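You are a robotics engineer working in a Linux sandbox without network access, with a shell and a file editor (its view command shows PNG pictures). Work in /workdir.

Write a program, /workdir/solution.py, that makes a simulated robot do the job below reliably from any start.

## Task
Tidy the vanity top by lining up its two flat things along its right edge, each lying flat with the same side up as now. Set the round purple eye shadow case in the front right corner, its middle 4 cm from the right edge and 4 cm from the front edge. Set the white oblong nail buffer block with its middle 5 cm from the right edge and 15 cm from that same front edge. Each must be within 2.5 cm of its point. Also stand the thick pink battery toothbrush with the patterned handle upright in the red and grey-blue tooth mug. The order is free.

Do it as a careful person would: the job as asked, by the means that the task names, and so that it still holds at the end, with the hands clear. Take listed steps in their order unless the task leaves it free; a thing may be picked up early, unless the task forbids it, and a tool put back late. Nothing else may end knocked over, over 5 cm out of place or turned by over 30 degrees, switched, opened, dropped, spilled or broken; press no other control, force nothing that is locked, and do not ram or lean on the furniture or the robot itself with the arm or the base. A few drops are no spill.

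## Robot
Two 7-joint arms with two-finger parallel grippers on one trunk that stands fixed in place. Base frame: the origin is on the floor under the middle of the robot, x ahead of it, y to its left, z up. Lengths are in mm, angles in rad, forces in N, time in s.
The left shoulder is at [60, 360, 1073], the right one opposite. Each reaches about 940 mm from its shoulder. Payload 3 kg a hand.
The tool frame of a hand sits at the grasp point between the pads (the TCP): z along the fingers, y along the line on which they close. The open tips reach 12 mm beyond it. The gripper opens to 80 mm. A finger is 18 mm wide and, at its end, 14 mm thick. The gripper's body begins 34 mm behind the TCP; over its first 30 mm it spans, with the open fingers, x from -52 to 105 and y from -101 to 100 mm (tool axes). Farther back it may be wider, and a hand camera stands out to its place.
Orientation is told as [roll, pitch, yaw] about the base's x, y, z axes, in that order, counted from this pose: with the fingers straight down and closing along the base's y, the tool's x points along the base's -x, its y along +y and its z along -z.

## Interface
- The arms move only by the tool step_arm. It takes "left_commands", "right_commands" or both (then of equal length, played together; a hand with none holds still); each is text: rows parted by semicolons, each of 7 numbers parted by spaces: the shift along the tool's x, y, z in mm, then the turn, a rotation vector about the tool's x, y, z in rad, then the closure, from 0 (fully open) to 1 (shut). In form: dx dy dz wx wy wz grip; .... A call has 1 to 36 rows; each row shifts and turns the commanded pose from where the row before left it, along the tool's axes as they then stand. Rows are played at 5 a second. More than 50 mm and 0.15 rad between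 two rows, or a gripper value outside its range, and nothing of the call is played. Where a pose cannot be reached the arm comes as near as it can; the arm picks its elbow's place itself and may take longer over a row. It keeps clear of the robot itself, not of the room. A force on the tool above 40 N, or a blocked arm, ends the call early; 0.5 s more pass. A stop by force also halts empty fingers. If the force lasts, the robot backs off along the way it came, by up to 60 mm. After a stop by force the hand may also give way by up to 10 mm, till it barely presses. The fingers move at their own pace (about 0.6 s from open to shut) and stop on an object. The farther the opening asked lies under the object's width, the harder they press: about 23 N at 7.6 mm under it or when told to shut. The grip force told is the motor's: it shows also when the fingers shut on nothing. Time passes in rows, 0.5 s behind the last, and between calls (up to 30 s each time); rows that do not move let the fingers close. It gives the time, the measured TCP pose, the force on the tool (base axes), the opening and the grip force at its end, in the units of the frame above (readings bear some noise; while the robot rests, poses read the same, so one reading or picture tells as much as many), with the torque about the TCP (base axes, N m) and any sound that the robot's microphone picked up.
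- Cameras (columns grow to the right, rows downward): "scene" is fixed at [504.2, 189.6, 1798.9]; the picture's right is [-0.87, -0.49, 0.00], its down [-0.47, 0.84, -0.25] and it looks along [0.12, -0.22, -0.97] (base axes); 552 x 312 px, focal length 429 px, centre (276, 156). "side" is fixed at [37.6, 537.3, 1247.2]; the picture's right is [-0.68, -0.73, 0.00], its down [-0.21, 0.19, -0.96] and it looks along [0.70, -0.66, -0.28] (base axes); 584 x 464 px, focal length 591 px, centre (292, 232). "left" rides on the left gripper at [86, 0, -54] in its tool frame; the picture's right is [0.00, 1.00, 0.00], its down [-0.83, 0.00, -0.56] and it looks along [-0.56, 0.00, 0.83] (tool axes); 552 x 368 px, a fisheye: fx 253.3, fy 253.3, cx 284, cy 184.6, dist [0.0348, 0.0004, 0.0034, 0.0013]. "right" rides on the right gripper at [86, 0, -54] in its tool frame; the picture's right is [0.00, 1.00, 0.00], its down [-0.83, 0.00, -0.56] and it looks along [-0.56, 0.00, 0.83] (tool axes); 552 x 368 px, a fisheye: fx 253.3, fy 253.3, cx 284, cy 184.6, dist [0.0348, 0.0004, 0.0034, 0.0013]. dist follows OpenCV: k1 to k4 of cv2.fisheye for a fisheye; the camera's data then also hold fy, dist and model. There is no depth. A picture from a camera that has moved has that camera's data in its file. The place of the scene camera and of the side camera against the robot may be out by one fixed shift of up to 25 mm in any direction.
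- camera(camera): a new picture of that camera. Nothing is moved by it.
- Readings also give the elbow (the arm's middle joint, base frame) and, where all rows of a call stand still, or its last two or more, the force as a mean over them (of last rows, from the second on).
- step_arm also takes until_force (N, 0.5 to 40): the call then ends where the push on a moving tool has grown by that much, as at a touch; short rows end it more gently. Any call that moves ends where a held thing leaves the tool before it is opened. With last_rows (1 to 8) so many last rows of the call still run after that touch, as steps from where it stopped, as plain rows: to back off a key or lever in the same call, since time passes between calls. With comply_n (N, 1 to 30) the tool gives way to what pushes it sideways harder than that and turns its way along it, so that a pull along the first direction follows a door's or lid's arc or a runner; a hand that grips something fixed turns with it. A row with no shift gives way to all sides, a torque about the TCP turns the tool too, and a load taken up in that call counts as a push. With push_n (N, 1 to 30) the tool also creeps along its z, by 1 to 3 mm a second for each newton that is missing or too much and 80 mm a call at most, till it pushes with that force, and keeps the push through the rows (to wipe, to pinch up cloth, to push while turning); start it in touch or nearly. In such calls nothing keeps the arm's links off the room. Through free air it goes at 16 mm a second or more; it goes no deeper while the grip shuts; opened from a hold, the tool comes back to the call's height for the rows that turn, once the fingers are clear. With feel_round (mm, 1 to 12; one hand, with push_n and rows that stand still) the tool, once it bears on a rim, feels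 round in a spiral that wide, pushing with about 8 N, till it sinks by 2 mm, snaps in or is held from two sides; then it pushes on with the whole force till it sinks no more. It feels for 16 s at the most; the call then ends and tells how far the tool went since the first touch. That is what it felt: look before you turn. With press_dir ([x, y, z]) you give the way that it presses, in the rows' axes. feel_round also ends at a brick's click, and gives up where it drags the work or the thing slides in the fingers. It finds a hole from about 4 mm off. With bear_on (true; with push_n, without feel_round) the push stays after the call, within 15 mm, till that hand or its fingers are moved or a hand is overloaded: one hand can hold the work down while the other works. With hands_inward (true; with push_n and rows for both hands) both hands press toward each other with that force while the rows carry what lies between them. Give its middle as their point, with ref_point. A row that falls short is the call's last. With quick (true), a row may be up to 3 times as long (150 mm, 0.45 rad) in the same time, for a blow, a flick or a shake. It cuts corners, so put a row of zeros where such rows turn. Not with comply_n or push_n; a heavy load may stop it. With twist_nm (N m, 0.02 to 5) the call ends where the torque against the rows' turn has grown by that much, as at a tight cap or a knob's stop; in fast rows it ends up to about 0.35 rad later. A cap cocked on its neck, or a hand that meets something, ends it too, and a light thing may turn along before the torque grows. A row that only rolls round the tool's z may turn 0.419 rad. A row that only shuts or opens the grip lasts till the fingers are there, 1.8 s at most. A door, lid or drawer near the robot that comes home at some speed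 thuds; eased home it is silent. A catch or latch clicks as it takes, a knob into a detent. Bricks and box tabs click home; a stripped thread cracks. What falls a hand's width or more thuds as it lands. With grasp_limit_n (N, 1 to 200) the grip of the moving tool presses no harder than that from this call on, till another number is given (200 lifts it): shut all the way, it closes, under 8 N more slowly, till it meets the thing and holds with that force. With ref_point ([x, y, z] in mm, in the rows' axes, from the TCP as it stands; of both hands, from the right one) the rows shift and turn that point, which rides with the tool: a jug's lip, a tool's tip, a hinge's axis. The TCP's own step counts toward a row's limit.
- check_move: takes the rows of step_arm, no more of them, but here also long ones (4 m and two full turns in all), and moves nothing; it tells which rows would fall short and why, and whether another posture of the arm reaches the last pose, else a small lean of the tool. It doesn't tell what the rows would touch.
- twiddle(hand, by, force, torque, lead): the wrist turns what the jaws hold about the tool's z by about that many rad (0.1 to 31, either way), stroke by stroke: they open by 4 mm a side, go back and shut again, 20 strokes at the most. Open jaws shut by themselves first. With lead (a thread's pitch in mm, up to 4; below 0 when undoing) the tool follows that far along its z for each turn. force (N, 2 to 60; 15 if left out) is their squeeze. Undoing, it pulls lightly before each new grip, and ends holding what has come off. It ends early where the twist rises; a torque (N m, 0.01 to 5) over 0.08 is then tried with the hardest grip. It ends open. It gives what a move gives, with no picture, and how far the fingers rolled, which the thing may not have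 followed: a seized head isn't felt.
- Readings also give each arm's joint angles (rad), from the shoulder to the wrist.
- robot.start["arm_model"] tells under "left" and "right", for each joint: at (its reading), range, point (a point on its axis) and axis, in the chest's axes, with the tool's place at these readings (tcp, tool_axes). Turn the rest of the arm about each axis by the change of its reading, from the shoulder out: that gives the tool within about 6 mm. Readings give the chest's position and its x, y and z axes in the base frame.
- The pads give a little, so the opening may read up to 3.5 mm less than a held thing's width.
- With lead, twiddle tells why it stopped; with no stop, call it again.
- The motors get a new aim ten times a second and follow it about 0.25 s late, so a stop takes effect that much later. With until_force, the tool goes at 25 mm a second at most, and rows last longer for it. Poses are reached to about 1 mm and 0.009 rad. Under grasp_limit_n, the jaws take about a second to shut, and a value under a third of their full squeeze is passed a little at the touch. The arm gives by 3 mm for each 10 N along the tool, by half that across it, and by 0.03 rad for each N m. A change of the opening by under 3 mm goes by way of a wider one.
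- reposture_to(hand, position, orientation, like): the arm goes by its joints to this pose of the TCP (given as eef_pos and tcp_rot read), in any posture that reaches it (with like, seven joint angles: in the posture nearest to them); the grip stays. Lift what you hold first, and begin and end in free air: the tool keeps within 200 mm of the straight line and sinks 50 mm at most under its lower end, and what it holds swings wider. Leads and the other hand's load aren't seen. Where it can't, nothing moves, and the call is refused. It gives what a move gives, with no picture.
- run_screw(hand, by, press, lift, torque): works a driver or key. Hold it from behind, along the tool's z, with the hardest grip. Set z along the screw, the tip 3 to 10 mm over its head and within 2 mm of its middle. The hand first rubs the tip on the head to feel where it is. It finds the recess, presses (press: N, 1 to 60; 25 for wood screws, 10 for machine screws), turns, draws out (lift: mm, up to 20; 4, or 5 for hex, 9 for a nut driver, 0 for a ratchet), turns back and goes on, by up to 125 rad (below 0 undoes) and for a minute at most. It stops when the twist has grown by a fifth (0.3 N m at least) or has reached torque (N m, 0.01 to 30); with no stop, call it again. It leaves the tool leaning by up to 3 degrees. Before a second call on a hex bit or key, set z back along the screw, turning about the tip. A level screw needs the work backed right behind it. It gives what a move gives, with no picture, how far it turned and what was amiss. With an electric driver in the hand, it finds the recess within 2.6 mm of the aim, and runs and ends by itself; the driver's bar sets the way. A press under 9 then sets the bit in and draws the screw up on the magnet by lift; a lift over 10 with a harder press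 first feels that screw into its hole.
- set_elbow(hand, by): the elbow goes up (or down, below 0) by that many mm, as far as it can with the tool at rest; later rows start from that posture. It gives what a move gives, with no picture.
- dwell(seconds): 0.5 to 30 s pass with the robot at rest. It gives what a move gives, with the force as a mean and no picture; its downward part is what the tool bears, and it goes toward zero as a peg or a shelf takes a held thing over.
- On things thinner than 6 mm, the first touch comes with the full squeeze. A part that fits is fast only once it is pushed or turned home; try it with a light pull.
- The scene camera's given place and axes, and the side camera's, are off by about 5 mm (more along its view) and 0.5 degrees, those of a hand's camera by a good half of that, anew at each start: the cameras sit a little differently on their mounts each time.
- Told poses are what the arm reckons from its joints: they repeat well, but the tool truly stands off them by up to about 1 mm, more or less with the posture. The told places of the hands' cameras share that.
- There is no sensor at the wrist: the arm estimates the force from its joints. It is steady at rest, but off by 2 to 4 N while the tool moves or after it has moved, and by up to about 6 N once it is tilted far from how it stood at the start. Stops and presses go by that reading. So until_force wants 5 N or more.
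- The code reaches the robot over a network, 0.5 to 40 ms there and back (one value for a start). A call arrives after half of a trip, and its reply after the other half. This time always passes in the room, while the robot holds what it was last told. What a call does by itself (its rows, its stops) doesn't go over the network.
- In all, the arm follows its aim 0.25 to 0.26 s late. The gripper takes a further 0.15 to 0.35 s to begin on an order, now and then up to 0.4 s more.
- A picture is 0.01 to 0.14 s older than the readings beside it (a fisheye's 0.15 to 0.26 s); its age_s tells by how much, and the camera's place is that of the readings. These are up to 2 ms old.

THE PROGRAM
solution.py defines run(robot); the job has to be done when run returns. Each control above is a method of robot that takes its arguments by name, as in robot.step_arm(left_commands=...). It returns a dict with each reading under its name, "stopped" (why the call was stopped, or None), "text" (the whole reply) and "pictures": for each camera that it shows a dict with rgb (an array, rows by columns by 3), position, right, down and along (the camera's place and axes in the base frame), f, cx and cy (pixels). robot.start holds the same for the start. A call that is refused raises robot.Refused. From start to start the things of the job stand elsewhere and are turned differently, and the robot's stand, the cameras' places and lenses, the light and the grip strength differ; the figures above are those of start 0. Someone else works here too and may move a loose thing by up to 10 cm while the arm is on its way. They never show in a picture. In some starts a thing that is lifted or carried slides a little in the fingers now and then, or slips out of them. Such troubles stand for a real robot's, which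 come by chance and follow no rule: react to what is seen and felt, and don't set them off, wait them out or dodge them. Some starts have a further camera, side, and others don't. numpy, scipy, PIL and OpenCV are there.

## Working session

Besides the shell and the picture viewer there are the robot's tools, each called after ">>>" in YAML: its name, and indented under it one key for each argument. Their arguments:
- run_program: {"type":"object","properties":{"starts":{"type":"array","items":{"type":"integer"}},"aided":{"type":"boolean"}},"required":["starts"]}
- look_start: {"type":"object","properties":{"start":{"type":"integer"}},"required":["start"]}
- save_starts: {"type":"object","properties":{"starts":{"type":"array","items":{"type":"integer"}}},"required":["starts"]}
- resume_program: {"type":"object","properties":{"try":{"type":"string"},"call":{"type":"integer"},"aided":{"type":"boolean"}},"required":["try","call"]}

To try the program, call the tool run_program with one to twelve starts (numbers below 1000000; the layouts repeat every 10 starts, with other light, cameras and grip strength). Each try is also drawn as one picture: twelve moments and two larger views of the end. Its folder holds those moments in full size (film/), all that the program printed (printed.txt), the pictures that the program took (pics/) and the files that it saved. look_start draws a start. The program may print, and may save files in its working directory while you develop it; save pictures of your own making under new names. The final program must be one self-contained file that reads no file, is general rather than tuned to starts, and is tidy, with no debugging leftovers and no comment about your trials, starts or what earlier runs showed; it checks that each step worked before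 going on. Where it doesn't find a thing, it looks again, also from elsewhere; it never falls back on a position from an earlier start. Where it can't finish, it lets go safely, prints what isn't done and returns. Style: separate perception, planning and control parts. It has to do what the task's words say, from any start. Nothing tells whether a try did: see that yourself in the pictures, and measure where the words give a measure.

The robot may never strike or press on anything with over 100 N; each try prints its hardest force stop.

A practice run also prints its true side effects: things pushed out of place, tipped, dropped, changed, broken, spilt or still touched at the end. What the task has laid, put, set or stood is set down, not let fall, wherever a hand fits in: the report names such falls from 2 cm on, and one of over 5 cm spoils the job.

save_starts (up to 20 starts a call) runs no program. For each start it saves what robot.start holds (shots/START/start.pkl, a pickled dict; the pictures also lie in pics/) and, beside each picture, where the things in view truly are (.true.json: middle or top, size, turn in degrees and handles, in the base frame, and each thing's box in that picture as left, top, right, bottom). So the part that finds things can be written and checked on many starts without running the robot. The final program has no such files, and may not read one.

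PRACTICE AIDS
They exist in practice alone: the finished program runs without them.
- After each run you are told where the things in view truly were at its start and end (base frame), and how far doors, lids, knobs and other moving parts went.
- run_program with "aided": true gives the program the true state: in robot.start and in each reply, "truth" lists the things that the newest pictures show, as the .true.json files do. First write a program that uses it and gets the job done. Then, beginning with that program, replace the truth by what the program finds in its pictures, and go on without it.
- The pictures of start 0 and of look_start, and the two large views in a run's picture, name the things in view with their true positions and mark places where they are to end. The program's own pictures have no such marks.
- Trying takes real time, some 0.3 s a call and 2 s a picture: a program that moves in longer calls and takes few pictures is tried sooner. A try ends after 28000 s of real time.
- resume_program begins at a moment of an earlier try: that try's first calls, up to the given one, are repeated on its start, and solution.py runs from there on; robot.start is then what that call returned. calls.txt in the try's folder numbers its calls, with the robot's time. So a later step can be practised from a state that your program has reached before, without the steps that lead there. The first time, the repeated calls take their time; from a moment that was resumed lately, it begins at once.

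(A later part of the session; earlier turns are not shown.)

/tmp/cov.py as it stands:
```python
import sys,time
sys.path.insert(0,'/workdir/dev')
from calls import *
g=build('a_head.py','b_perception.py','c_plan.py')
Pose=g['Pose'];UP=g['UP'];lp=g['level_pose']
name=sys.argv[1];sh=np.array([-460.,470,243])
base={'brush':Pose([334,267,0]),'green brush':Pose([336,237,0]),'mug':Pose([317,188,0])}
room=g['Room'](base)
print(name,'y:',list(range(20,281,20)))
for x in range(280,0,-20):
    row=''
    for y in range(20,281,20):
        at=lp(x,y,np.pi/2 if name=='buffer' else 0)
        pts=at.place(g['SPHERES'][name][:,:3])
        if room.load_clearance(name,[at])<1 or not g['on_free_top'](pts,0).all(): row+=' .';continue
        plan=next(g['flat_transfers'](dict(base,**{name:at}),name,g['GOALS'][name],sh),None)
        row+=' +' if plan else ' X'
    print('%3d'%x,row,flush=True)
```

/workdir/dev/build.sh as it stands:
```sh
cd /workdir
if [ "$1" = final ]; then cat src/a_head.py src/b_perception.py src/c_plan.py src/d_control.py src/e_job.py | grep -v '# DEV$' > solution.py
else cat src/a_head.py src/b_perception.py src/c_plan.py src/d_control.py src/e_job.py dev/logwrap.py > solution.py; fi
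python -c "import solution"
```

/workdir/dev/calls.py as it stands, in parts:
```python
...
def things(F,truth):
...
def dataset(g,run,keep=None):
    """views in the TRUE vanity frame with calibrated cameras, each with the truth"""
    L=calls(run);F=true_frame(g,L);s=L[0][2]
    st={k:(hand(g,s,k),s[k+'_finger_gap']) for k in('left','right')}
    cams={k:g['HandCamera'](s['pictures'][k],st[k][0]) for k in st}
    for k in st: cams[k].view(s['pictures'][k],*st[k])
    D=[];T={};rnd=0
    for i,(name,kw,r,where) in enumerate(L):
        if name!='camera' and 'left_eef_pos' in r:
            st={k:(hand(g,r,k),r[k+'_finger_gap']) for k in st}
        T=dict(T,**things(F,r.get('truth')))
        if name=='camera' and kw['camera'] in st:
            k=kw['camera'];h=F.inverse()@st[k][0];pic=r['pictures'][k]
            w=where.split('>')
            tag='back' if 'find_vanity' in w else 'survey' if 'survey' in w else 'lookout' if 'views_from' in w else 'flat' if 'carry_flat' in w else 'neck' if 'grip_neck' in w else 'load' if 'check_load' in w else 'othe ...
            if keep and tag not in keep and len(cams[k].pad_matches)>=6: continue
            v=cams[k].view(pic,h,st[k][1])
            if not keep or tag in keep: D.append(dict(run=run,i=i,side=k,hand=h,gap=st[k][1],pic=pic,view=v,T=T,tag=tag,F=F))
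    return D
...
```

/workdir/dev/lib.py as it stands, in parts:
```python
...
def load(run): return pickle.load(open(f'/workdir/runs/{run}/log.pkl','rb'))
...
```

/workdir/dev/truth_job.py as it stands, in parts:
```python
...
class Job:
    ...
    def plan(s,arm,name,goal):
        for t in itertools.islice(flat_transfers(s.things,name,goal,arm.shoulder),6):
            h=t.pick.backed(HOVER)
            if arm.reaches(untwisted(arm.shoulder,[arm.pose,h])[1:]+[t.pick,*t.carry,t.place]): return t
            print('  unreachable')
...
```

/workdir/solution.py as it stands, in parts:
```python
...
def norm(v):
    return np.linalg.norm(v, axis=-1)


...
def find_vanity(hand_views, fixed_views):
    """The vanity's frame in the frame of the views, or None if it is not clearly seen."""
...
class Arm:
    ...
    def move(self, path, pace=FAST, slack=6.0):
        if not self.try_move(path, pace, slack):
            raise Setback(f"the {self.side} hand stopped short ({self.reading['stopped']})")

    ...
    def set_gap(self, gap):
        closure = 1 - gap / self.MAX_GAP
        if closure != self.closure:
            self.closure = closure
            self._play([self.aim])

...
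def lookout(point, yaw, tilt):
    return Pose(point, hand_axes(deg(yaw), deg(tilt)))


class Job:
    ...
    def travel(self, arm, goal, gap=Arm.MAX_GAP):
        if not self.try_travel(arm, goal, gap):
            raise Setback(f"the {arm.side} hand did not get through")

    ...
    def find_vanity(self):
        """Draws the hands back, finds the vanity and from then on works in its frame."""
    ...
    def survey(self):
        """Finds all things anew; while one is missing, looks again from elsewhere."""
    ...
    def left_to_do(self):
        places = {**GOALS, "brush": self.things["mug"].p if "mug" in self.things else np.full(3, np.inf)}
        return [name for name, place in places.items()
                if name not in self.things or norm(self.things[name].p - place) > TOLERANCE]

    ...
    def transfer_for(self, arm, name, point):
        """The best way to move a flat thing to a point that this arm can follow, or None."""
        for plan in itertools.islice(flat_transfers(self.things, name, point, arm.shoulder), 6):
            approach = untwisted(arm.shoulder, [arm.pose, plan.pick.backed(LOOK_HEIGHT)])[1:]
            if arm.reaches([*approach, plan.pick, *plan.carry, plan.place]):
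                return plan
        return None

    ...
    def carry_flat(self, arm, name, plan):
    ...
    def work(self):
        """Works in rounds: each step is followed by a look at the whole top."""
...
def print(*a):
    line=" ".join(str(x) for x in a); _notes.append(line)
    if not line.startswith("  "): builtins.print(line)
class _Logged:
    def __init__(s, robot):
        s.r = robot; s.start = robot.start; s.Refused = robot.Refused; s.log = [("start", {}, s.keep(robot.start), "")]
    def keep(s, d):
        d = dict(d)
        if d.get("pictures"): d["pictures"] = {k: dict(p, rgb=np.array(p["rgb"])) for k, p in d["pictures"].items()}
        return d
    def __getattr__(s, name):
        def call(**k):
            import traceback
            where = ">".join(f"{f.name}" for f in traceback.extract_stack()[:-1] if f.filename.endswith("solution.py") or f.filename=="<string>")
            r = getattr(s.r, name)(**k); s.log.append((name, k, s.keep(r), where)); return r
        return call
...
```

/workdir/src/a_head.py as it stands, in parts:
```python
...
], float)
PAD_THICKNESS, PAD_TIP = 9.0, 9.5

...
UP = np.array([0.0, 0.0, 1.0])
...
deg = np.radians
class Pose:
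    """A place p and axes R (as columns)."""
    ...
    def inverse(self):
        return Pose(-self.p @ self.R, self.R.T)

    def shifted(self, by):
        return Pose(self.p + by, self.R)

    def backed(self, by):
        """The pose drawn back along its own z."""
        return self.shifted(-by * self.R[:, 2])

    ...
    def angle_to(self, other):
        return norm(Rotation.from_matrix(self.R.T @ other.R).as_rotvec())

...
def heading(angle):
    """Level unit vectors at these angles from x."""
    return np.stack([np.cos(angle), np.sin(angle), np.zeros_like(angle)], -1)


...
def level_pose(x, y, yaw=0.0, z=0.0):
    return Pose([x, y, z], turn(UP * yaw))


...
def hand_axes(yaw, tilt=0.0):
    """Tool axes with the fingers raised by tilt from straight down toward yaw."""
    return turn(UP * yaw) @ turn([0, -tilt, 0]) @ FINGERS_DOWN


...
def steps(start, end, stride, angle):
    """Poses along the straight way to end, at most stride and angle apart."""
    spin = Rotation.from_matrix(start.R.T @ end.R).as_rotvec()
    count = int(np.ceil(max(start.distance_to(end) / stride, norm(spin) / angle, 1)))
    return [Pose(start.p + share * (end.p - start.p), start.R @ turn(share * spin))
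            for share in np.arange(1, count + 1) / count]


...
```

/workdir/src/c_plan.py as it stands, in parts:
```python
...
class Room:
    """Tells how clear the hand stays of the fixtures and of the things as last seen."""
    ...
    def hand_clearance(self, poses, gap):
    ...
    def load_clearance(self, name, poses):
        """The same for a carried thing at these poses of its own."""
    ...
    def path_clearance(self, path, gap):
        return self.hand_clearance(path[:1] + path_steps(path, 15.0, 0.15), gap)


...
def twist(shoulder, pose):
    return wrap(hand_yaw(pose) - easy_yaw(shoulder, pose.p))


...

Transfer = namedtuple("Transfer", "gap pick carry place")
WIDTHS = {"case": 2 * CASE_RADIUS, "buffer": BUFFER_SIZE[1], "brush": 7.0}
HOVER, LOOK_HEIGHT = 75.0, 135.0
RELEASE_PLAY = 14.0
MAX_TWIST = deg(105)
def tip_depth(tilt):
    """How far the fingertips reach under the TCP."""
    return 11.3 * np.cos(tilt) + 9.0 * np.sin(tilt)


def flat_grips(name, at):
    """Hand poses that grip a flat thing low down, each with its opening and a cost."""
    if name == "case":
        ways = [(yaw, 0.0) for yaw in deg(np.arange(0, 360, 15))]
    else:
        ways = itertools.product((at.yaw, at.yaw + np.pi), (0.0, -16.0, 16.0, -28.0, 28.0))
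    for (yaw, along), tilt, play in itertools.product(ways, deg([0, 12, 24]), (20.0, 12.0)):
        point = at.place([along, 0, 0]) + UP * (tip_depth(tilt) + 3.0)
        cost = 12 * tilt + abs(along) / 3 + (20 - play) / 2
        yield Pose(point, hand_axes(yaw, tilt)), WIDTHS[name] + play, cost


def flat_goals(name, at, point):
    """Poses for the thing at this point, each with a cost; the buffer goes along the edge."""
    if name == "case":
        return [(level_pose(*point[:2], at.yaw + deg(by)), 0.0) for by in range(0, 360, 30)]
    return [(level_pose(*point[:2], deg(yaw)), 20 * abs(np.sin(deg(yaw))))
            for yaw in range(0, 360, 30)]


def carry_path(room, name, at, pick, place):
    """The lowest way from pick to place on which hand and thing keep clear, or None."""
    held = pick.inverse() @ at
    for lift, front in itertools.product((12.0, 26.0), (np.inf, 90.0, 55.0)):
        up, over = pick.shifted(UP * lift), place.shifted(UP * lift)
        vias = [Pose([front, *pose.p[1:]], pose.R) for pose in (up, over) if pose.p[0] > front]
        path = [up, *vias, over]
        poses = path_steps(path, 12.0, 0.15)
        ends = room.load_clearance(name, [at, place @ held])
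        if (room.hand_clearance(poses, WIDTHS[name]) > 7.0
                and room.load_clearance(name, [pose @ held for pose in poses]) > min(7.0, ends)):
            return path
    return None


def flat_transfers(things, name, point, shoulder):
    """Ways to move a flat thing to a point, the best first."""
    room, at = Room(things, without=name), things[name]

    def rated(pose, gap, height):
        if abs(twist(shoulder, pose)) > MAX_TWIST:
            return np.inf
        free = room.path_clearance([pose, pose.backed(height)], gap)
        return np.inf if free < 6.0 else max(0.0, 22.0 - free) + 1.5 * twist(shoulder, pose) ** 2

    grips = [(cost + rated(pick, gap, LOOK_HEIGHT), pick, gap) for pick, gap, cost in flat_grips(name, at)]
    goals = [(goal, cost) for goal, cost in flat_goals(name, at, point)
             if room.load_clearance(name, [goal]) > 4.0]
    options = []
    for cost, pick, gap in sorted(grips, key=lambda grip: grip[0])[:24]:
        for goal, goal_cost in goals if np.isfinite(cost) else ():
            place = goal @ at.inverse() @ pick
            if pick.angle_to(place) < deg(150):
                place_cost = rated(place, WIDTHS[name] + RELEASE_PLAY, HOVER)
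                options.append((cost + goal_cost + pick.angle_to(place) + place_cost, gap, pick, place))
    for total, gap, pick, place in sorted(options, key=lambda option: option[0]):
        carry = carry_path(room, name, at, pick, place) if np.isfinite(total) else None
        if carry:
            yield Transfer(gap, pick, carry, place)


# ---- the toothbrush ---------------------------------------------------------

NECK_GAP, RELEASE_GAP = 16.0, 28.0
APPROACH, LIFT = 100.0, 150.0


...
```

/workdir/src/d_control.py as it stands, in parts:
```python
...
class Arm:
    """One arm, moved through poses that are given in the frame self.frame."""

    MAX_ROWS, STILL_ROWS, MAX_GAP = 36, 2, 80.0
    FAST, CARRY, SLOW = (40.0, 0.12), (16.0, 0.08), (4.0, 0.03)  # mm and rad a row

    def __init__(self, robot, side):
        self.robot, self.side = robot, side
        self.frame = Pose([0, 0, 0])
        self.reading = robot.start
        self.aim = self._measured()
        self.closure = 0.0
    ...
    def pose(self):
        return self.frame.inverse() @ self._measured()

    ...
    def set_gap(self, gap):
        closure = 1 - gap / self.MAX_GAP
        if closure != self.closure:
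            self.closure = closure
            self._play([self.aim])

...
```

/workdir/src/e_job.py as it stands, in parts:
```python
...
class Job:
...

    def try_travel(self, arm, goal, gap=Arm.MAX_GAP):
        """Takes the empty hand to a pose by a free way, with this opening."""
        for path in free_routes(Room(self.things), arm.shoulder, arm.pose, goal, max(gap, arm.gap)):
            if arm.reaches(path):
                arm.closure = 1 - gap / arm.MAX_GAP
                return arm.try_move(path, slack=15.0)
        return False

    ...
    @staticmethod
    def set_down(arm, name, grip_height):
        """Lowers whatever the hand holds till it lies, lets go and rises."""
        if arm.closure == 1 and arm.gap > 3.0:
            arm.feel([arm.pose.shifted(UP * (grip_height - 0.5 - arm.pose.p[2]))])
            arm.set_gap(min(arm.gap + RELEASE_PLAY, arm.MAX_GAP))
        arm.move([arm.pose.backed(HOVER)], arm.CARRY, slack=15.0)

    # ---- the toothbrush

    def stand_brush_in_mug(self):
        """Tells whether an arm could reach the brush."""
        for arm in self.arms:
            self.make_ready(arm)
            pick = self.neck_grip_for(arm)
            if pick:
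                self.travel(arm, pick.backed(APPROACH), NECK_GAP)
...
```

```bash
cd /workdir; python3 - <<'E'
p='src/c_plan.py'; s=open(p).read()
a=s.index("def flat_grips"); b=s.index("def flat_goals")
s=s[:a]+'''def flat_grips(name, at):
    """Grips low down on a flat thing.  Taken askew, the buffer turns as the pads close."""
    if name == "case":
        ways = itertools.product(deg(np.arange(0, 360, 15)), [0.0], [0.0])
    else:
        ways = itertools.product((at.yaw, at.yaw + np.pi), (0.0, -14.0, 14.0, -26.0, 26.0),
                                 deg([0, -25, 25, -40, 40, -52, 52]))
    for (yaw, along, skew), tilt, play in itertools.product(ways, deg([0, 12, 24, 34]), (20.0, 11.0)):
        gap = (WIDTHS[name] + FINGER_WIDTH * abs(np.sin(skew))) / np.cos(skew) + play
        if gap <= MAX_GAP and (skew == 0 or abs(along) < 20.0):
            point = at.place([along, 0, 0])
            pick = Pose(point + UP * (tip_depth(tilt) + 3.0), hand_axes(yaw + skew, tilt))
            gripped = level_pose(*(point - along * heading(at.yaw + skew))[:2], at.yaw + skew)
            cost = 12 * tilt + abs(along) / 3 + (20 - play) / 2 + 25 * abs(skew)
            if FORCE_SKEW and name == "buffer": cost += 100 * abs(abs(skew) - deg(FORCE_SKEW))  # DEV
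            yield Grip(cost, gap, pick, gripped)


'''+s[b:]
a=s.index("def flat_transfers"); b=s.index("# ---- the toothbrush")
s=s[:a]+'''def flat_transfers(things, name, point, shoulder):
    """Ways to move a flat thing to a point, the best first."""
    room, at = Room(things, without=name), things[name]

    def rated(pose, gap, height):
        if abs(twist(shoulder, pose)) > MAX_TWIST or room.hand_clearance([pose], gap) < 6.0:
            return np.inf
        free = room.path_clearance([pose, pose.backed(height)], gap)
        return np.inf if free < 6.0 else max(0.0, 22.0 - free) + 1.5 * twist(shoulder, pose) ** 2

    room_to_turn = min(3.0, room.load_clearance(name, [at]) - 1.0)
    grips = [grip._replace(cost=grip.cost + rated(grip.pick, grip.gap, LOOK_HEIGHT))
             for grip in flat_grips(name, at)
             if room.load_clearance(name, steps(at, grip.gripped, 10.0, 0.3)) > room_to_turn]
    goals = [(goal, cost) for goal, cost in flat_goals(name, at, point)
             if room.load_clearance(name, [goal]) > 4.0]
    options = []
    for grip in sorted(grips, key=lambda grip: grip.cost)[:24]:
        for goal, goal_cost in goals if np.isfinite(grip.cost) else ():
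            place = goal @ grip.gripped.inverse() @ grip.pick
            swing = grip.pick.angle_to(place)
            if swing < deg(150):
                place_cost = rated(place, WIDTHS[name] + RELEASE_PLAY, HOVER)
                options.append((grip.cost + goal_cost + swing + place_cost, grip, place))
    for cost, grip, place in sorted(options, key=lambda option: option[0]):
        carry = carry_path(room, name, grip, place) if np.isfinite(cost) else None
        if carry:
            yield Transfer(grip.gap, grip.pick, carry, place)


'''+s[b:]
s=s.replace('''def carry_path(room, name, at, pick, place):
    """The lowest way from pick to place on which hand and thing keep clear, or None."""
    held = pick.inverse() @ at
''','''def carry_path(room, name, grip, place):
    """The lowest way from grip to place on which hand and thing keep clear, or None."""
    held = grip.pick.inverse() @ grip.gripped
''').replace("up, over = pick.shifted(UP * lift)","up, over = grip.pick.shifted(UP * lift)").replace("room.load_clearance(name, [at, place @ held])","room.load_clearance(name, [grip.gripped, place @ held])")
s=s.replace('''Transfer = namedtuple''','''FORCE_SKEW = 0  # DEV
Grip = namedtuple("Grip", "cost gap pick gripped")   # gripped: the thing's pose between the pads
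Transfer = namedtuple''')
s=s.replace("9.0 * np.sin(tilt)","FINGER_WIDTH / 2 * np.sin(tilt)")
open(p,'w').write(s)
p='src/a_head.py'; s=open(p).read()
s=s.replace("PAD_THICKNESS, PAD_TIP = 9.0, 9.5","MAX_GAP, FINGER_WIDTH, PAD_THICKNESS, PAD_TIP = 80.0, 18.0, 9.0, 9.5")
open(p,'w').write(s)
p='src/d_control.py'; s=open(p).read()
s=s.replace("MAX_ROWS, STILL_ROWS, MAX_GAP = 36, 2, 80.0","MAX_ROWS, STILL_ROWS = 36, 2").replace("self.MAX_GAP","MAX_GAP")
open(p,'w').write(s)
p='src/e_job.py'; s=open(p).read()
s=s.replace("Arm.MAX_GAP","MAX_GAP").replace("arm.MAX_GAP","MAX_GAP")
open(p,'w').write(s)
E
bash dev/build.sh; python3 - <<'E'
s=open('/tmp/cov.py').read()
s=s.replace("range(280,0,-20)","range(280,(90 if name=='buffer' else 190),-20)").replace("row+=' +' if plan else ' X'","""row+=' X' if not plan else ' %d'%(round(np.degrees(np.arccos(-plan.pick.R[2,2])))//10 if name=='case' else round(abs(np.degrees(g['wrap'](g['hand_yaw'](plan.pick)-np.pi/2,np.pi))))//10)""")
open('/tmp/cov.py','w').write(s)
E
(time timeout 560 python3 /tmp/cov.py buffer > /tmp/c1.txt &  timeout 560 python3 /tmp/cov.py case > /tmp/c2.txt; wait); cat /tmp/c1.txt /tmp/c2.txt
```

```text
buffer y: [20, 40, 60, 80, 100, 120, 140, 160, 180, 200, 220, 240, 260, 280]
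280  . . . . . . . . . . . . . .
260  . . . . . . . . . . X . . .
240  . . . . . . . . . 5 . . . .
220  . . . . . . . . X 4 . . . .
200  . X X X X X X X 4 . . . . .
180  . 2 2 4 X 5 2 2 2 . . . . .
160  . 2 4 4 4 4 2 2 0 . . . . .
140  . 2 2 4 4 4 2 0 0 . . . . .
120  . 2 2 4 4 2 2 0 0 . . . . .
100  . 0 2 2 0 0 0 0 0 . . . . .
case y: [20, 40, 60, 80, 100, 120, 140, 160, 180, 200, 220, 240, 260, 280]
280  . . . . . . . . . . . X . .
260  . . . . . . . . . X X 2 . .
240  . . . . . . . . X 1 1 . . .
220  2 . . . . . . . 2 1 1 . . .
200  2 2 . . . . 2 2 2 1 . . . .
real	0m57.075s
user	0m54.949s
sys	0m1.823s
```

```bash
cd /workdir; cp solution.py /tmp/plain.py; cat > dev/awkward.py <<'E'

_job_run=_run
def _run(robot):
    global flat_goals
    k=int(robot.start["left_eef_pos"][0]*10)%4
    bx,by=[(165,80),(150,110),(175,60),(135,70)][k]; cx,cy=[(235,208),(215,185),(200,150),(255,236)][k]
    print("awkward",bx,by,cx,cy)
    job=Job(robot);job.find_vanity();job.survey();arm=job.arms[0]
    keep=flat_goals
    def put(name,p):
        for _ in range(3):
            if norm(job.things[name].p-p)<8: return
            try: job.carry_flat(arm,name,job.transfer_for(arm,name,p))
            except Setback as e: print("prelude:",e)
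            job.survey()
    put("case",np.array([cx,cy,0.]))
    flat_goals=lambda name,at,point:[(level_pose(*point[:2],deg(a)),0.) for a in(90,270)]
    put("buffer",np.array([90,by,0.]))
    flat_goals=keep
    a=lookout((50,by,17),0,24)
    job.travel(arm,a.shifted(UP*80),4);arm.move([a],arm.CARRY);arm.move([a.shifted([bx-50-13-13,0,0])],arm.SLOW);arm.move([a,a.shifted(UP*150)],arm.CARRY)
    arm.set_gap(80)
    robot.start=robot.start
    print("prelude over")
    job.find_vanity=lambda:None
    job.work();print("left",job.left_to_do())
E
python3 - <<'E'
s=open('/workdir/solution.py').read()
a=s.index("class _Logged:")
open('/workdir/solution.py','w').write(s[:a]+open('/workdir/dev/awkward.py').read()+s[a:])
E
python3 -c "import solution"; python3 - <<'E'
import pickle,glob
for s in range(20,40):
    d=pickle.load(open(f'/workdir/shots/{s}/start.pkl','rb'));print(s,int(d['left_eef_pos'][0]*10)%4,end='; ')
E
```

```text
20 0; 21 2; 22 3; 23 2; 24 2; 25 3; 26 3; 27 1; 28 1; 29 1; 30 3; 31 2; 32 3; 33 1; 34 3; 35 1; 36 0; 37 0; 38 2; 39 0; 
```

>>> run_program:
  starts: [20,21,22,27,28,36]
  aided: true

```text
start 20: the program ran to its end; ended at 270 s after 193 calls; force stops 0; side effects: none; picture: runs/019_start20/film.png
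truly, at the start (base frame, mm): nail buffer middle [577.0, 76.0, 838.0], turned -90.0 degrees; vanity right top top [650.0, 0.0, 830.0], turned -90.0 degrees; eye shadow case middle [638.0, 37.0, 835.0], turned -12.0 degrees; battery toothbrush middle [856.0, 157.0, 919.0], turned -90.0 degrees; tooth mug middle [839.0, 78.0, 893.0], turned -90.0 degrees; lotion bottle pump middle [717.0, -326.0, 993.0], slid to -0.0 (shut 0.0, open 13.0); lotion bottle pump middle [816.0, -318.0, 1033.0], slid to -0.0 (shut 0.0, open 13.0); deodorant can cap middle [674.0, -448.0, 961.0], turned -80.0 degrees; washbasin tap lever middle [827.0, 398.0, 937.0], turned to -0.0 degrees (shut 0.0, open 28.0); mouth rinse bottle flip lid middle [804.0, -41.0, 1000.0], turned to -0.0 degrees (shut 0.0, open 150.0); toothbrush middle [756.0, 9.0, 938.0], turned 153.0 degrees; toothbrush middle [760.0, -41.0, 938.0], turned -141.0 degrees; toothbrush middle [752.0, -24.0, 938.0], turned -165.0 degrees; toothbrush middle [773.0, -53.0, 938.0], turned -122.0 degrees; toothbrush middle [751.0, -7.0, 938.0], turned 175.0 degrees; deodorant can cap middle [668.0, -362.0, 856.0], turned -90.0 degrees
truly, at the end (base frame, mm): nail buffer middle [678.0, -58.0, 838.0], turned 179.0 degrees; vanity right top top [650.0, 0.0, 830.0], turned -90.0 degrees; eye shadow case middle [563.0, -68.0, 835.0], turned -12.0 degrees; battery toothbrush middle [842.0, 72.0, 923.0], turned -116.0 degrees; tooth mug middle [839.0, 78.0, 893.0], turned -90.0 degrees; washbasin tap lever middle [827.0, 398.0, 937.0], turned to -0.0 degrees (shut 0.0, open 28.0)
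truly, parts that move: lotion bottle pump slides from 0 (shut) to 13 (open) mm: -0 at the start, -0 to -0 on the way, -0 at the end; washbasin tap lever turns from 0 (shut) to 28 (open) degrees: -0 at the start, -0 to -0 on the way, -0 at the end; mouth rinse bottle flip lid turns from 0 (shut) to 150 (open) degrees: -0 at the start, -0 to -0 on the way, -0 at the end; eye shadow case lid turns from 0 (shut) to 125 (open) degrees: -0 at the start, -0 to -0 on the way, -0 at the end
awkward 165 80 235 208
prelude over
left []

start 21: the program ran to its end; ended at 264 s after 187 calls; force stops 0; side effects: none; picture: runs/019_start21/film.png
truly, at the start (base frame, mm): nail buffer middle [555.0, -122.0, 838.0], turned -90.0 degrees; vanity right top top [600.0, -50.0, 830.0], turned -90.0 degrees; eye shadow case middle [612.0, 34.0, 835.0], turned -83.0 degrees; battery toothbrush middle [806.0, 107.0, 919.0], turned -90.0 degrees; tooth mug middle [789.0, 28.0, 893.0], turned -90.0 degrees; lotion bottle pump middle [667.0, -376.0, 993.0], slid to -0.0 (shut 0.0, open 13.0); lotion bottle pump middle [766.0, -368.0, 1033.0], slid to -0.0 (shut 0.0, open 13.0); deodorant can cap middle [624.0, -498.0, 961.0], turned -80.0 degrees; hairspray can cap middle [722.0, -500.0, 951.0], turned -90.0 degrees; toothbrush middle [706.0, -41.0, 938.0], turned 153.0 degrees; toothbrush middle [701.0, -57.0, 938.0], turned 175.0 degrees; mouth rinse bottle flip lid middle [754.0, -91.0, 1000.0], turned to -0.0 degrees (shut 0.0, open 150.0); dry shampoo can cap middle [778.0, -555.0, 991.0], turned -90.0 degrees; toothbrush middle [702.0, -74.0, 938.0], turned -165.0 degrees; eye shadow case lid middle [612.0, 34.0, 843.0], turned to -0.0 degrees (shut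 0.0, open 125.0); toothbrush middle [772.0, -22.0, 938.0], turned 60.0 degrees
truly, at the end (base frame, mm): nail buffer middle [628.0, -110.0, 838.0], turned -179.0 degrees; vanity right top top [600.0, -50.0, 830.0], turned -90.0 degrees; eye shadow case middle [510.0, -118.0, 835.0], turned -22.0 degrees; battery toothbrush middle [791.0, 21.0, 923.0], turned -112.0 degrees; tooth mug middle [789.0, 28.0, 893.0], turned -90.0 degrees; washbasin tap lever middle [777.0, 348.0, 937.0], turned to -0.0 degrees (shut 0.0, open 28.0); lotion bottle pump middle [667.0, -376.0, 993.0], slid to -0.0 (shut 0.0, open 13.0); deodorant can cap middle [624.0, -498.0, 961.0], turned -80.0 degrees; hand lotion bottle pump middle [795.0, 602.0, 1029.0], slid to -0.0 (shut 0.0, open 13.0)
truly, parts that move: lotion bottle pump slides from 0 (shut) to 13 (open) mm: -0 at the start, -0 to -0 on the way, -0 at the end; mouth rinse bottle flip lid turns from 0 (shut) to 150 (open) degrees: -0 at the start, -0 to -0 on the way, -0 at the end; eye shadow case lid turns from 0 (shut) to 125 (open) degrees: -0 at the start, -0 to -0 on the way, -0 at the end; washbasin tap lever turns from 0 (shut) to 28 (open) degrees: -0 at the start, -0 to -0 on the way, -0 at the end; hand lotion bottle pump slides from 0 (shut) to 13 (open) mm: -0 at the start, -0 to -0 on the way, -0 at the end
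awkward 175 60 200 150
prelude over
left []

start 22: the program crashed; ended at 25 s after 22 calls; force stops 0; side effects: none; picture: runs/019_start22/film.png
truly, at the start (base frame, mm): nail buffer middle [537.0, 71.0, 838.0], turned -90.0 degrees; vanity right top top [600.0, 0.0, 830.0], turned -90.0 degrees; eye shadow case middle [619.0, 79.0, 835.0], turned -70.0 degrees; battery toothbrush middle [806.0, 157.0, 919.0], turned -90.0 degrees; tooth mug middle [789.0, 78.0, 893.0], turned -90.0 degrees; lotion bottle pump middle [667.0, -326.0, 993.0], slid to -0.0 (shut 0.0, open 13.0); lotion bottle pump middle [766.0, -318.0, 1033.0], slid to -0.0 (shut 0.0, open 13.0); deodorant can cap middle [624.0, -448.0, 961.0], turned -80.0 degrees; mouth rinse bottle flip lid middle [754.0, -41.0, 1000.0], turned to -0.0 degrees (shut 0.0, open 150.0); toothbrush middle [723.0, -53.0, 938.0], turned -122.0 degrees; toothbrush middle [710.0, -41.0, 938.0], turned -141.0 degrees; toothbrush middle [702.0, -24.0, 938.0], turned -165.0 degrees; hairspray can cap middle [722.0, -450.0, 951.0], turned -90.0 degrees; toothbrush middle [701.0, -8.0, 938.0], turned 175.0 degrees; deodorant can cap middle [618.0, -362.0, 856.0], turned -90.0 degrees; lotion bottle middle [674.0, -328.0, 866.0], turned -105.0 degrees
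truly, at the end (base frame, mm): nail buffer middle [537.0, 71.0, 838.0], turned -90.0 degrees; vanity right top top [600.0, 0.0, 830.0], turned -90.0 degrees; eye shadow case middle [619.0, 79.0, 835.0], turned -70.0 degrees; battery toothbrush middle [806.0, 157.0, 919.0], turned -90.0 degrees; tooth mug middle [789.0, 78.0, 893.0], turned -90.0 degrees; toothbrush middle [706.0, 9.0, 938.0], turned 153.0 degrees; eye shadow case lid middle [619.0, 79.0, 843.0], turned to -0.0 degrees (shut 0.0, open 125.0); washbasin tap lever middle [777.0, 398.0, 937.0], turned to -0.0 degrees (shut 0.0, open 28.0); battery toothbrush middle [808.0, 127.0, 919.0], turned -90.0 degrees; toothbrush middle [772.0, 28.0, 938.0], turned 60.0 degrees; toothbrush middle [701.0, -8.0, 938.0], turned 175.0 degrees; toothpaste tube middle [736.0, 17.0, 920.0], turned -15.0 degrees; hair grip middle [756.0, 91.0, 836.0], turned -105.0 degrees; toothbrush middle [702.0, -24.0, 938.0], turned -165.0 degrees; mouth rinse bottle flip lid middle [754.0, -41.0, 1000.0], turned to -0.0 degrees (shut 0.0, open 150.0); toothbrush middle [710.0, -41.0, 938.0], turned -141.0 degrees
truly, parts that move: lotion bottle pump slides from 0 (shut) to 13 (open) mm: -0 at the start, -0 to -0 on the way, -0 at the end; mouth rinse bottle flip lid turns from 0 (shut) to 150 (open) degrees: -0 at the start, -0 to -0 on the way, -0 at the end; eye shadow case lid turns from 0 (shut) to 125 (open) degrees: -0 at the start, -0 to -0 on the way, -0 at the end; washbasin tap lever turns from 0 (shut) to 28 (open) degrees: -0 at the start, -0 to -0 on the way, -0 at the end
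awkward 135 70 255 236
Traceback (most recent call last):
  File "solution.py", line 1437, in run
    try: _run(r)
         ~~~~^^^
  File "solution.py", line 1410, in _run
    put("case",np.array([cx,cy,0.]))
    ~~~^^^^^^^^^^^^^^^^^^^^^^^^^^^^^
  File "solution.py", line 1407, in put
    try: job.carry_flat(arm,name,job.transfer_for(arm,name,p))
         ~~~~~~~~~~~~~~^^^^^^^^^^^^^^^^^^^^^^^^^^^^^^^^^^^^^^^
  File "solution.py", line 1236, in carry_flat
    grip = self.things[name].inverse() @ plan.pick
                                         ^^^^^^^^^
AttributeError: 'NoneType' object has no attribute 'pick'

start 27: the program crashed; ended at 215 s after 291 calls; force stops 0; side effects: none; picture: runs/019_start27/film.png
truly, at the start (base frame, mm): nail buffer middle [377.0, 488.0, 838.0], turned -45.0 degrees; vanity right top top [459.0, 531.0, 830.0], turned -45.0 degrees; eye shadow case middle [439.0, 650.0, 835.0], turned 130.0 degrees; battery toothbrush middle [494.0, 787.0, 919.0], turned -45.0 degrees; tooth mug middle [538.0, 719.0, 893.0], turned -45.0 degrees; toothbrush middle [536.0, 597.0, 938.0], turned -140.0 degrees; toothbrush middle [528.0, 612.0, 938.0], turned -161.0 degrees; mouth rinse bottle flip lid middle [598.0, 611.0, 1000.0], turned to -0.0 degrees (shut 0.0, open 150.0); toothbrush middle [549.0, 585.0, 938.0], turned -120.0 degrees; toothbrush middle [566.0, 579.0, 938.0], turned -96.0 degrees; toothbrush middle [583.0, 580.0, 938.0], turned -77.0 degrees; toothbrush middle [561.0, 672.0, 938.0], turned 105.0 degrees; toothpaste tube middle [544.0, 639.0, 920.0], turned 30.0 degrees
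truly, at the end (base frame, mm): nail buffer middle [523.0, 508.0, 838.0], turned 45.0 degrees; vanity right top top [459.0, 531.0, 830.0], turned -45.0 degrees; eye shadow case middle [446.0, 417.0, 835.0], turned 131.0 degrees; battery toothbrush middle [494.0, 787.0, 919.0], turned -45.0 degrees; tooth mug middle [538.0, 719.0, 893.0], turned -45.0 degrees; eye shadow case lid middle [446.0, 417.0, 843.0], turned to -0.0 degrees (shut 0.0, open 125.0); toothbrush middle [549.0, 585.0, 938.0], turned -118.0 degrees; toothbrush middle [536.0, 596.0, 938.0], turned -139.0 degrees; toothbrush middle [566.0, 579.0, 938.0], turned -96.0 degrees; toothbrush middle [528.0, 612.0, 938.0], turned -161.0 degrees; toothbrush middle [583.0, 580.0, 938.0], turned -78.0 degrees; toothpaste tube middle [544.0, 639.0, 920.0], turned 30.0 degrees; mouth rinse bottle middle [598.0, 611.0, 917.0], turned -45.0 degrees; toothbrush stand middle [573.0, 626.0, 885.0], turned -45.0 degrees; mouth rinse bottle flip lid middle [598.0, 611.0, 1000.0], turned to -0.0 degrees (shut 0.0, open 150.0); toothpaste tube middle [592.0, 653.0, 938.0], turned -40.0 degrees
truly, parts that move: mouth rinse bottle flip lid turns from 0 (shut) to 150 (open) degrees: -0 at the start, -0 to -0 on the way, -0 at the end; eye shadow case lid turns from 0 (shut) to 125 (open) degrees: -0 at the start, -0 to -0 on the way, -0 at the end; washbasin tap lever turns from 0 (shut) to 28 (open) degrees: -0 at the start, -0 to -0 on the way, -0 at the end; lotion bottle pump slides from 0 (shut) to 13 (open) mm: -0 at the start, -0 to -0 on the way, -0 at the end
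awkward 150 110 215 185
prelude: the case was missed
prelude over
Traceback (most recent call last):
  File "solution.py", line 1437, in run
    try: _run(r)
         ~~~~^^^
  File "solution.py", line 1420, in _run
    job.work();print("left",job.left_to_do())
    ~~~~~~~~^^
  File "solution.py", line 1372, in work
    self.survey()
    ~~~~~~~~~~~^^
  File "solution.py", line 1184, in survey
    for views in self.looks(FRONT_LOOKOUTS):
                 ~~~~~~~~~~^^^^^^^^^^^^^^^^
  File "solution.py", line 1173, in looks
    self.make_ready(arm)
    ~~~~~~~~~~~~~~~^^^^^
  File "solution.py", line 1145, in make_ready
    self.park(other)
    ~~~~~~~~~^^^^^^^
  File "solution.py", line 1139, in park
    self.travel(arm, parking_pose(arm.side, arm.shoulder, arm.pose))
    ~~~~~~~~~~~^^^^^^^^^^^^^^^^^^^^^^^^^^^^^^^^^^^^^^^^^^^^^^^^^^^^^
  File "solution.py", line 1130, in travel
    raise Setback(f"the {arm.side} hand did not get through")
<run_path>.Setback: the left hand did not get through

start 28: the program ran to its end; ended at 289 s after 211 calls; force stops 0; side effects: none; picture: runs/019_start28/film.png
truly, at the start (base frame, mm): nail buffer middle [638.0, -80.0, 838.0], turned -90.0 degrees; vanity right top top [700.0, -50.0, 830.0], turned -90.0 degrees; eye shadow case middle [740.0, 10.0, 835.0], turned -90.0 degrees; battery toothbrush middle [906.0, 107.0, 919.0], turned -90.0 degrees; tooth mug middle [889.0, 28.0, 893.0], turned -90.0 degrees; lotion bottle pump middle [767.0, -376.0, 993.0], slid to -0.0 (shut 0.0, open 13.0); toothbrush middle [802.0, -75.0, 938.0], turned -165.0 degrees; toothbrush middle [810.0, -92.0, 938.0], turned -141.0 degrees; toothbrush middle [801.0, -58.0, 938.0], turned 175.0 degrees; mouth rinse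 bottle flip lid middle [854.0, -91.0, 1000.0], turned to -0.0 degrees (shut 0.0, open 150.0); toothbrush middle [823.0, -103.0, 938.0], turned -122.0 degrees; toothbrush middle [806.0, -41.0, 938.0], turned 153.0 degrees; lotion bottle pump middle [866.0, -368.0, 1033.0], slid to -0.0 (shut 0.0, open 13.0); deodorant can cap middle [724.0, -498.0, 961.0], turned -80.0 degrees; mouth rinse bottle middle [854.0, -91.0, 917.0], turned -90.0 degrees; deodorant can cap middle [718.0, -412.0, 856.0], turned -90.0 degrees
truly, at the end (base frame, mm): nail buffer middle [712.0, -110.0, 838.0], turned -1.0 degrees; vanity right top top [700.0, -50.0, 830.0], turned -90.0 degrees; eye shadow case middle [611.0, -120.0, 835.0], turned -90.0 degrees; battery toothbrush middle [890.0, 22.0, 923.0], turned -111.0 degrees; tooth mug middle [889.0, 28.0, 893.0], turned -90.0 degrees; washbasin tap lever middle [877.0, 348.0, 937.0], turned to -0.0 degrees (shut 0.0, open 28.0); hand lotion bottle pump middle [895.0, 601.0, 1029.0], slid to -0.0 (shut 0.0, open 13.0)
truly, parts that move: lotion bottle pump slides from 0 (shut) to 13 (open) mm: -0 at the start, -0 to -0 on the way, -0 at the end; mouth rinse bottle flip lid turns from 0 (shut) to 150 (open) degrees: -0 at the start, -0 to -0 on the way, -0 at the end; eye shadow case lid turns from 0 (shut) to 125 (open) degrees: -0 at the start, -0 to -0 on the way, 0 at the end; washbasin tap lever turns from 0 (shut) to 28 (open) degrees: -0 at the start, -0 to -0 on the way, -0 at the end; hand lotion bottle pump slides from 0 (shut) to 13 (open) mm: -0 at the start, -0 to -0 on the way, -0 at the end
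awkward 150 110 215 185
prelude over
Looking again: the case did not reach its place
left []

start 36: the program ran to its end; ended at 332 s after 239 calls; force stops 0; side effects: none; picture: runs/019_start36/film.png
truly, at the start (base frame, mm): nail buffer middle [460.0, -6.0, 838.0], turned -90.0 degrees; vanity right top top [550.0, 0.0, 830.0], turned -90.0 degrees; eye shadow case middle [549.0, 95.0, 835.0], turned -109.0 degrees; battery toothbrush middle [756.0, 157.0, 919.0], turned -90.0 degrees; tooth mug middle [739.0, 78.0, 893.0], turned -90.0 degrees; lotion bottle pump middle [617.0, -326.0, 993.0], slid to -0.0 (shut 0.0, open 13.0); lotion bottle pump middle [716.0, -318.0, 1033.0], slid to -0.0 (shut 0.0, open 13.0); mouth rinse bottle flip lid middle [704.0, -41.0, 1000.0], turned to -0.0 degrees (shut 0.0, open 150.0); deodorant can cap middle [574.0, -448.0, 961.0], turned -80.0 degrees; toothbrush middle [660.0, -41.0, 938.0], turned -141.0 degrees; toothbrush middle [673.0, -53.0, 938.0], turned -122.0 degrees; toothbrush middle [652.0, -24.0, 938.0], turned -165.0 degrees; toothbrush middle [656.0, 9.0, 938.0], turned 153.0 degrees; toothbrush middle [651.0, -8.0, 938.0], turned 175.0 degrees; toothbrush middle [722.0, 28.0, 938.0], turned 60.0 degrees; washbasin tap lever middle [727.0, 398.0, 937.0], turned to -0.0 degrees (shut 0.0, open 28.0)
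truly, at the end (base frame, mm): nail buffer middle [573.0, -61.0, 838.0], turned -179.0 degrees; vanity right top top [550.0, 0.0, 830.0], turned -90.0 degrees; eye shadow case middle [461.0, -73.0, 835.0], turned -53.0 degrees; battery toothbrush middle [744.0, 70.0, 923.0], turned -117.0 degrees; tooth mug middle [739.0, 77.0, 893.0], turned -90.0 degrees; lotion bottle pump middle [617.0, -326.0, 993.0], slid to -0.0 (shut 0.0, open 13.0); washbasin tap lever middle [727.0, 398.0, 937.0], turned to -0.0 degrees (shut 0.0, open 28.0); deodorant can cap middle [574.0, -448.0, 961.0], turned -80.0 degrees; hand lotion bottle pump middle [745.0, 651.0, 1029.0], slid to -0.0 (shut 0.0, open 13.0); lotion bottle pump middle [716.0, -318.0, 1033.0], slid to -0.0 (shut 0.0, open 13.0)
truly, parts that move: lotion bottle pump slides from 0 (shut) to 13 (open) mm: -0 at the start, -0 to -0 on the way, -0 at the end; mouth rinse bottle flip lid turns from 0 (shut) to 150 (open) degrees: -0 at the start, -0 to -0 on the way, -0 at the end; washbasin tap lever turns from 0 (shut) to 28 (open) degrees: -0 at the start, -0 to -0 on the way, -0 at the end; eye shadow case lid turns from 0 (shut) to 125 (open) degrees: -0 at the start, -0 to 0.2 on the way, 0 at the end; hand lotion bottle pump slides from 0 (shut) to 13 (open) mm: -0 at the start, -0 to -0 on the way, -0 at the end
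awkward 165 80 235 208
prelude over
Looking again: the case was missed
left []
```

```bash
cd /workdir; ls; ls src dev runs | head -120; wc -l src/*
```

```text
dev
pics
runs
shots
solution.py
src
start0
dev:
awkward.py
base.py
build.sh
calls.py
cam.py
clear.py
collect.py
flat.pkl
flatdata.py
front.pkl
frontdata.py
held.pkl
helddata.py
lib.py
logs.py
logwrap.py
m_left.png
m_right.png
m_scene.png
m_side.png
mont.py
plantest.py
plantest2.py
settle.py
sol_017.py
stats.py
tab.py
truth_job.py
z.png

runs:
002_start0
003_start0
004_start0
005_start0
006_start0
007_start0
007_start5
007_start7
008_start1
008_start2
008_start3
008_start4
008_start6
008_start8
008_start9
010_start5
010_start7
011_start7
012_start10
012_start12
012_start16
012_start17
013_start20
013_start21
013_start23
013_start24
013_start25
013_start26
013_start27
013_start28
013_start29
013_start32
014_start10
014_start16
014_start17
015_start10
015_start16
015_start17
015_start41
016_start42
016_start43
016_start44
016_start45
016_start46
016_start47
016_start48
016_start49
016_start50
016_start51
016_start52
016_start53
017_start46
017_start48
017_start52
017_start53
017_start54
017_start55
017_start57
017_start59
018_start61
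018_start65
018_start66
018_start67
019_start20
019_start21
019_start22
019_start27
019_start28
019_start36

src:
a_head.py
b_perception.py
c_plan.py
d_control.py
e_job.py
  168 src/a_head.py
  452 src/b_perception.py
  346 src/c_plan.py
  119 src/d_control.py
  299 src/e_job.py
 1384 total
```

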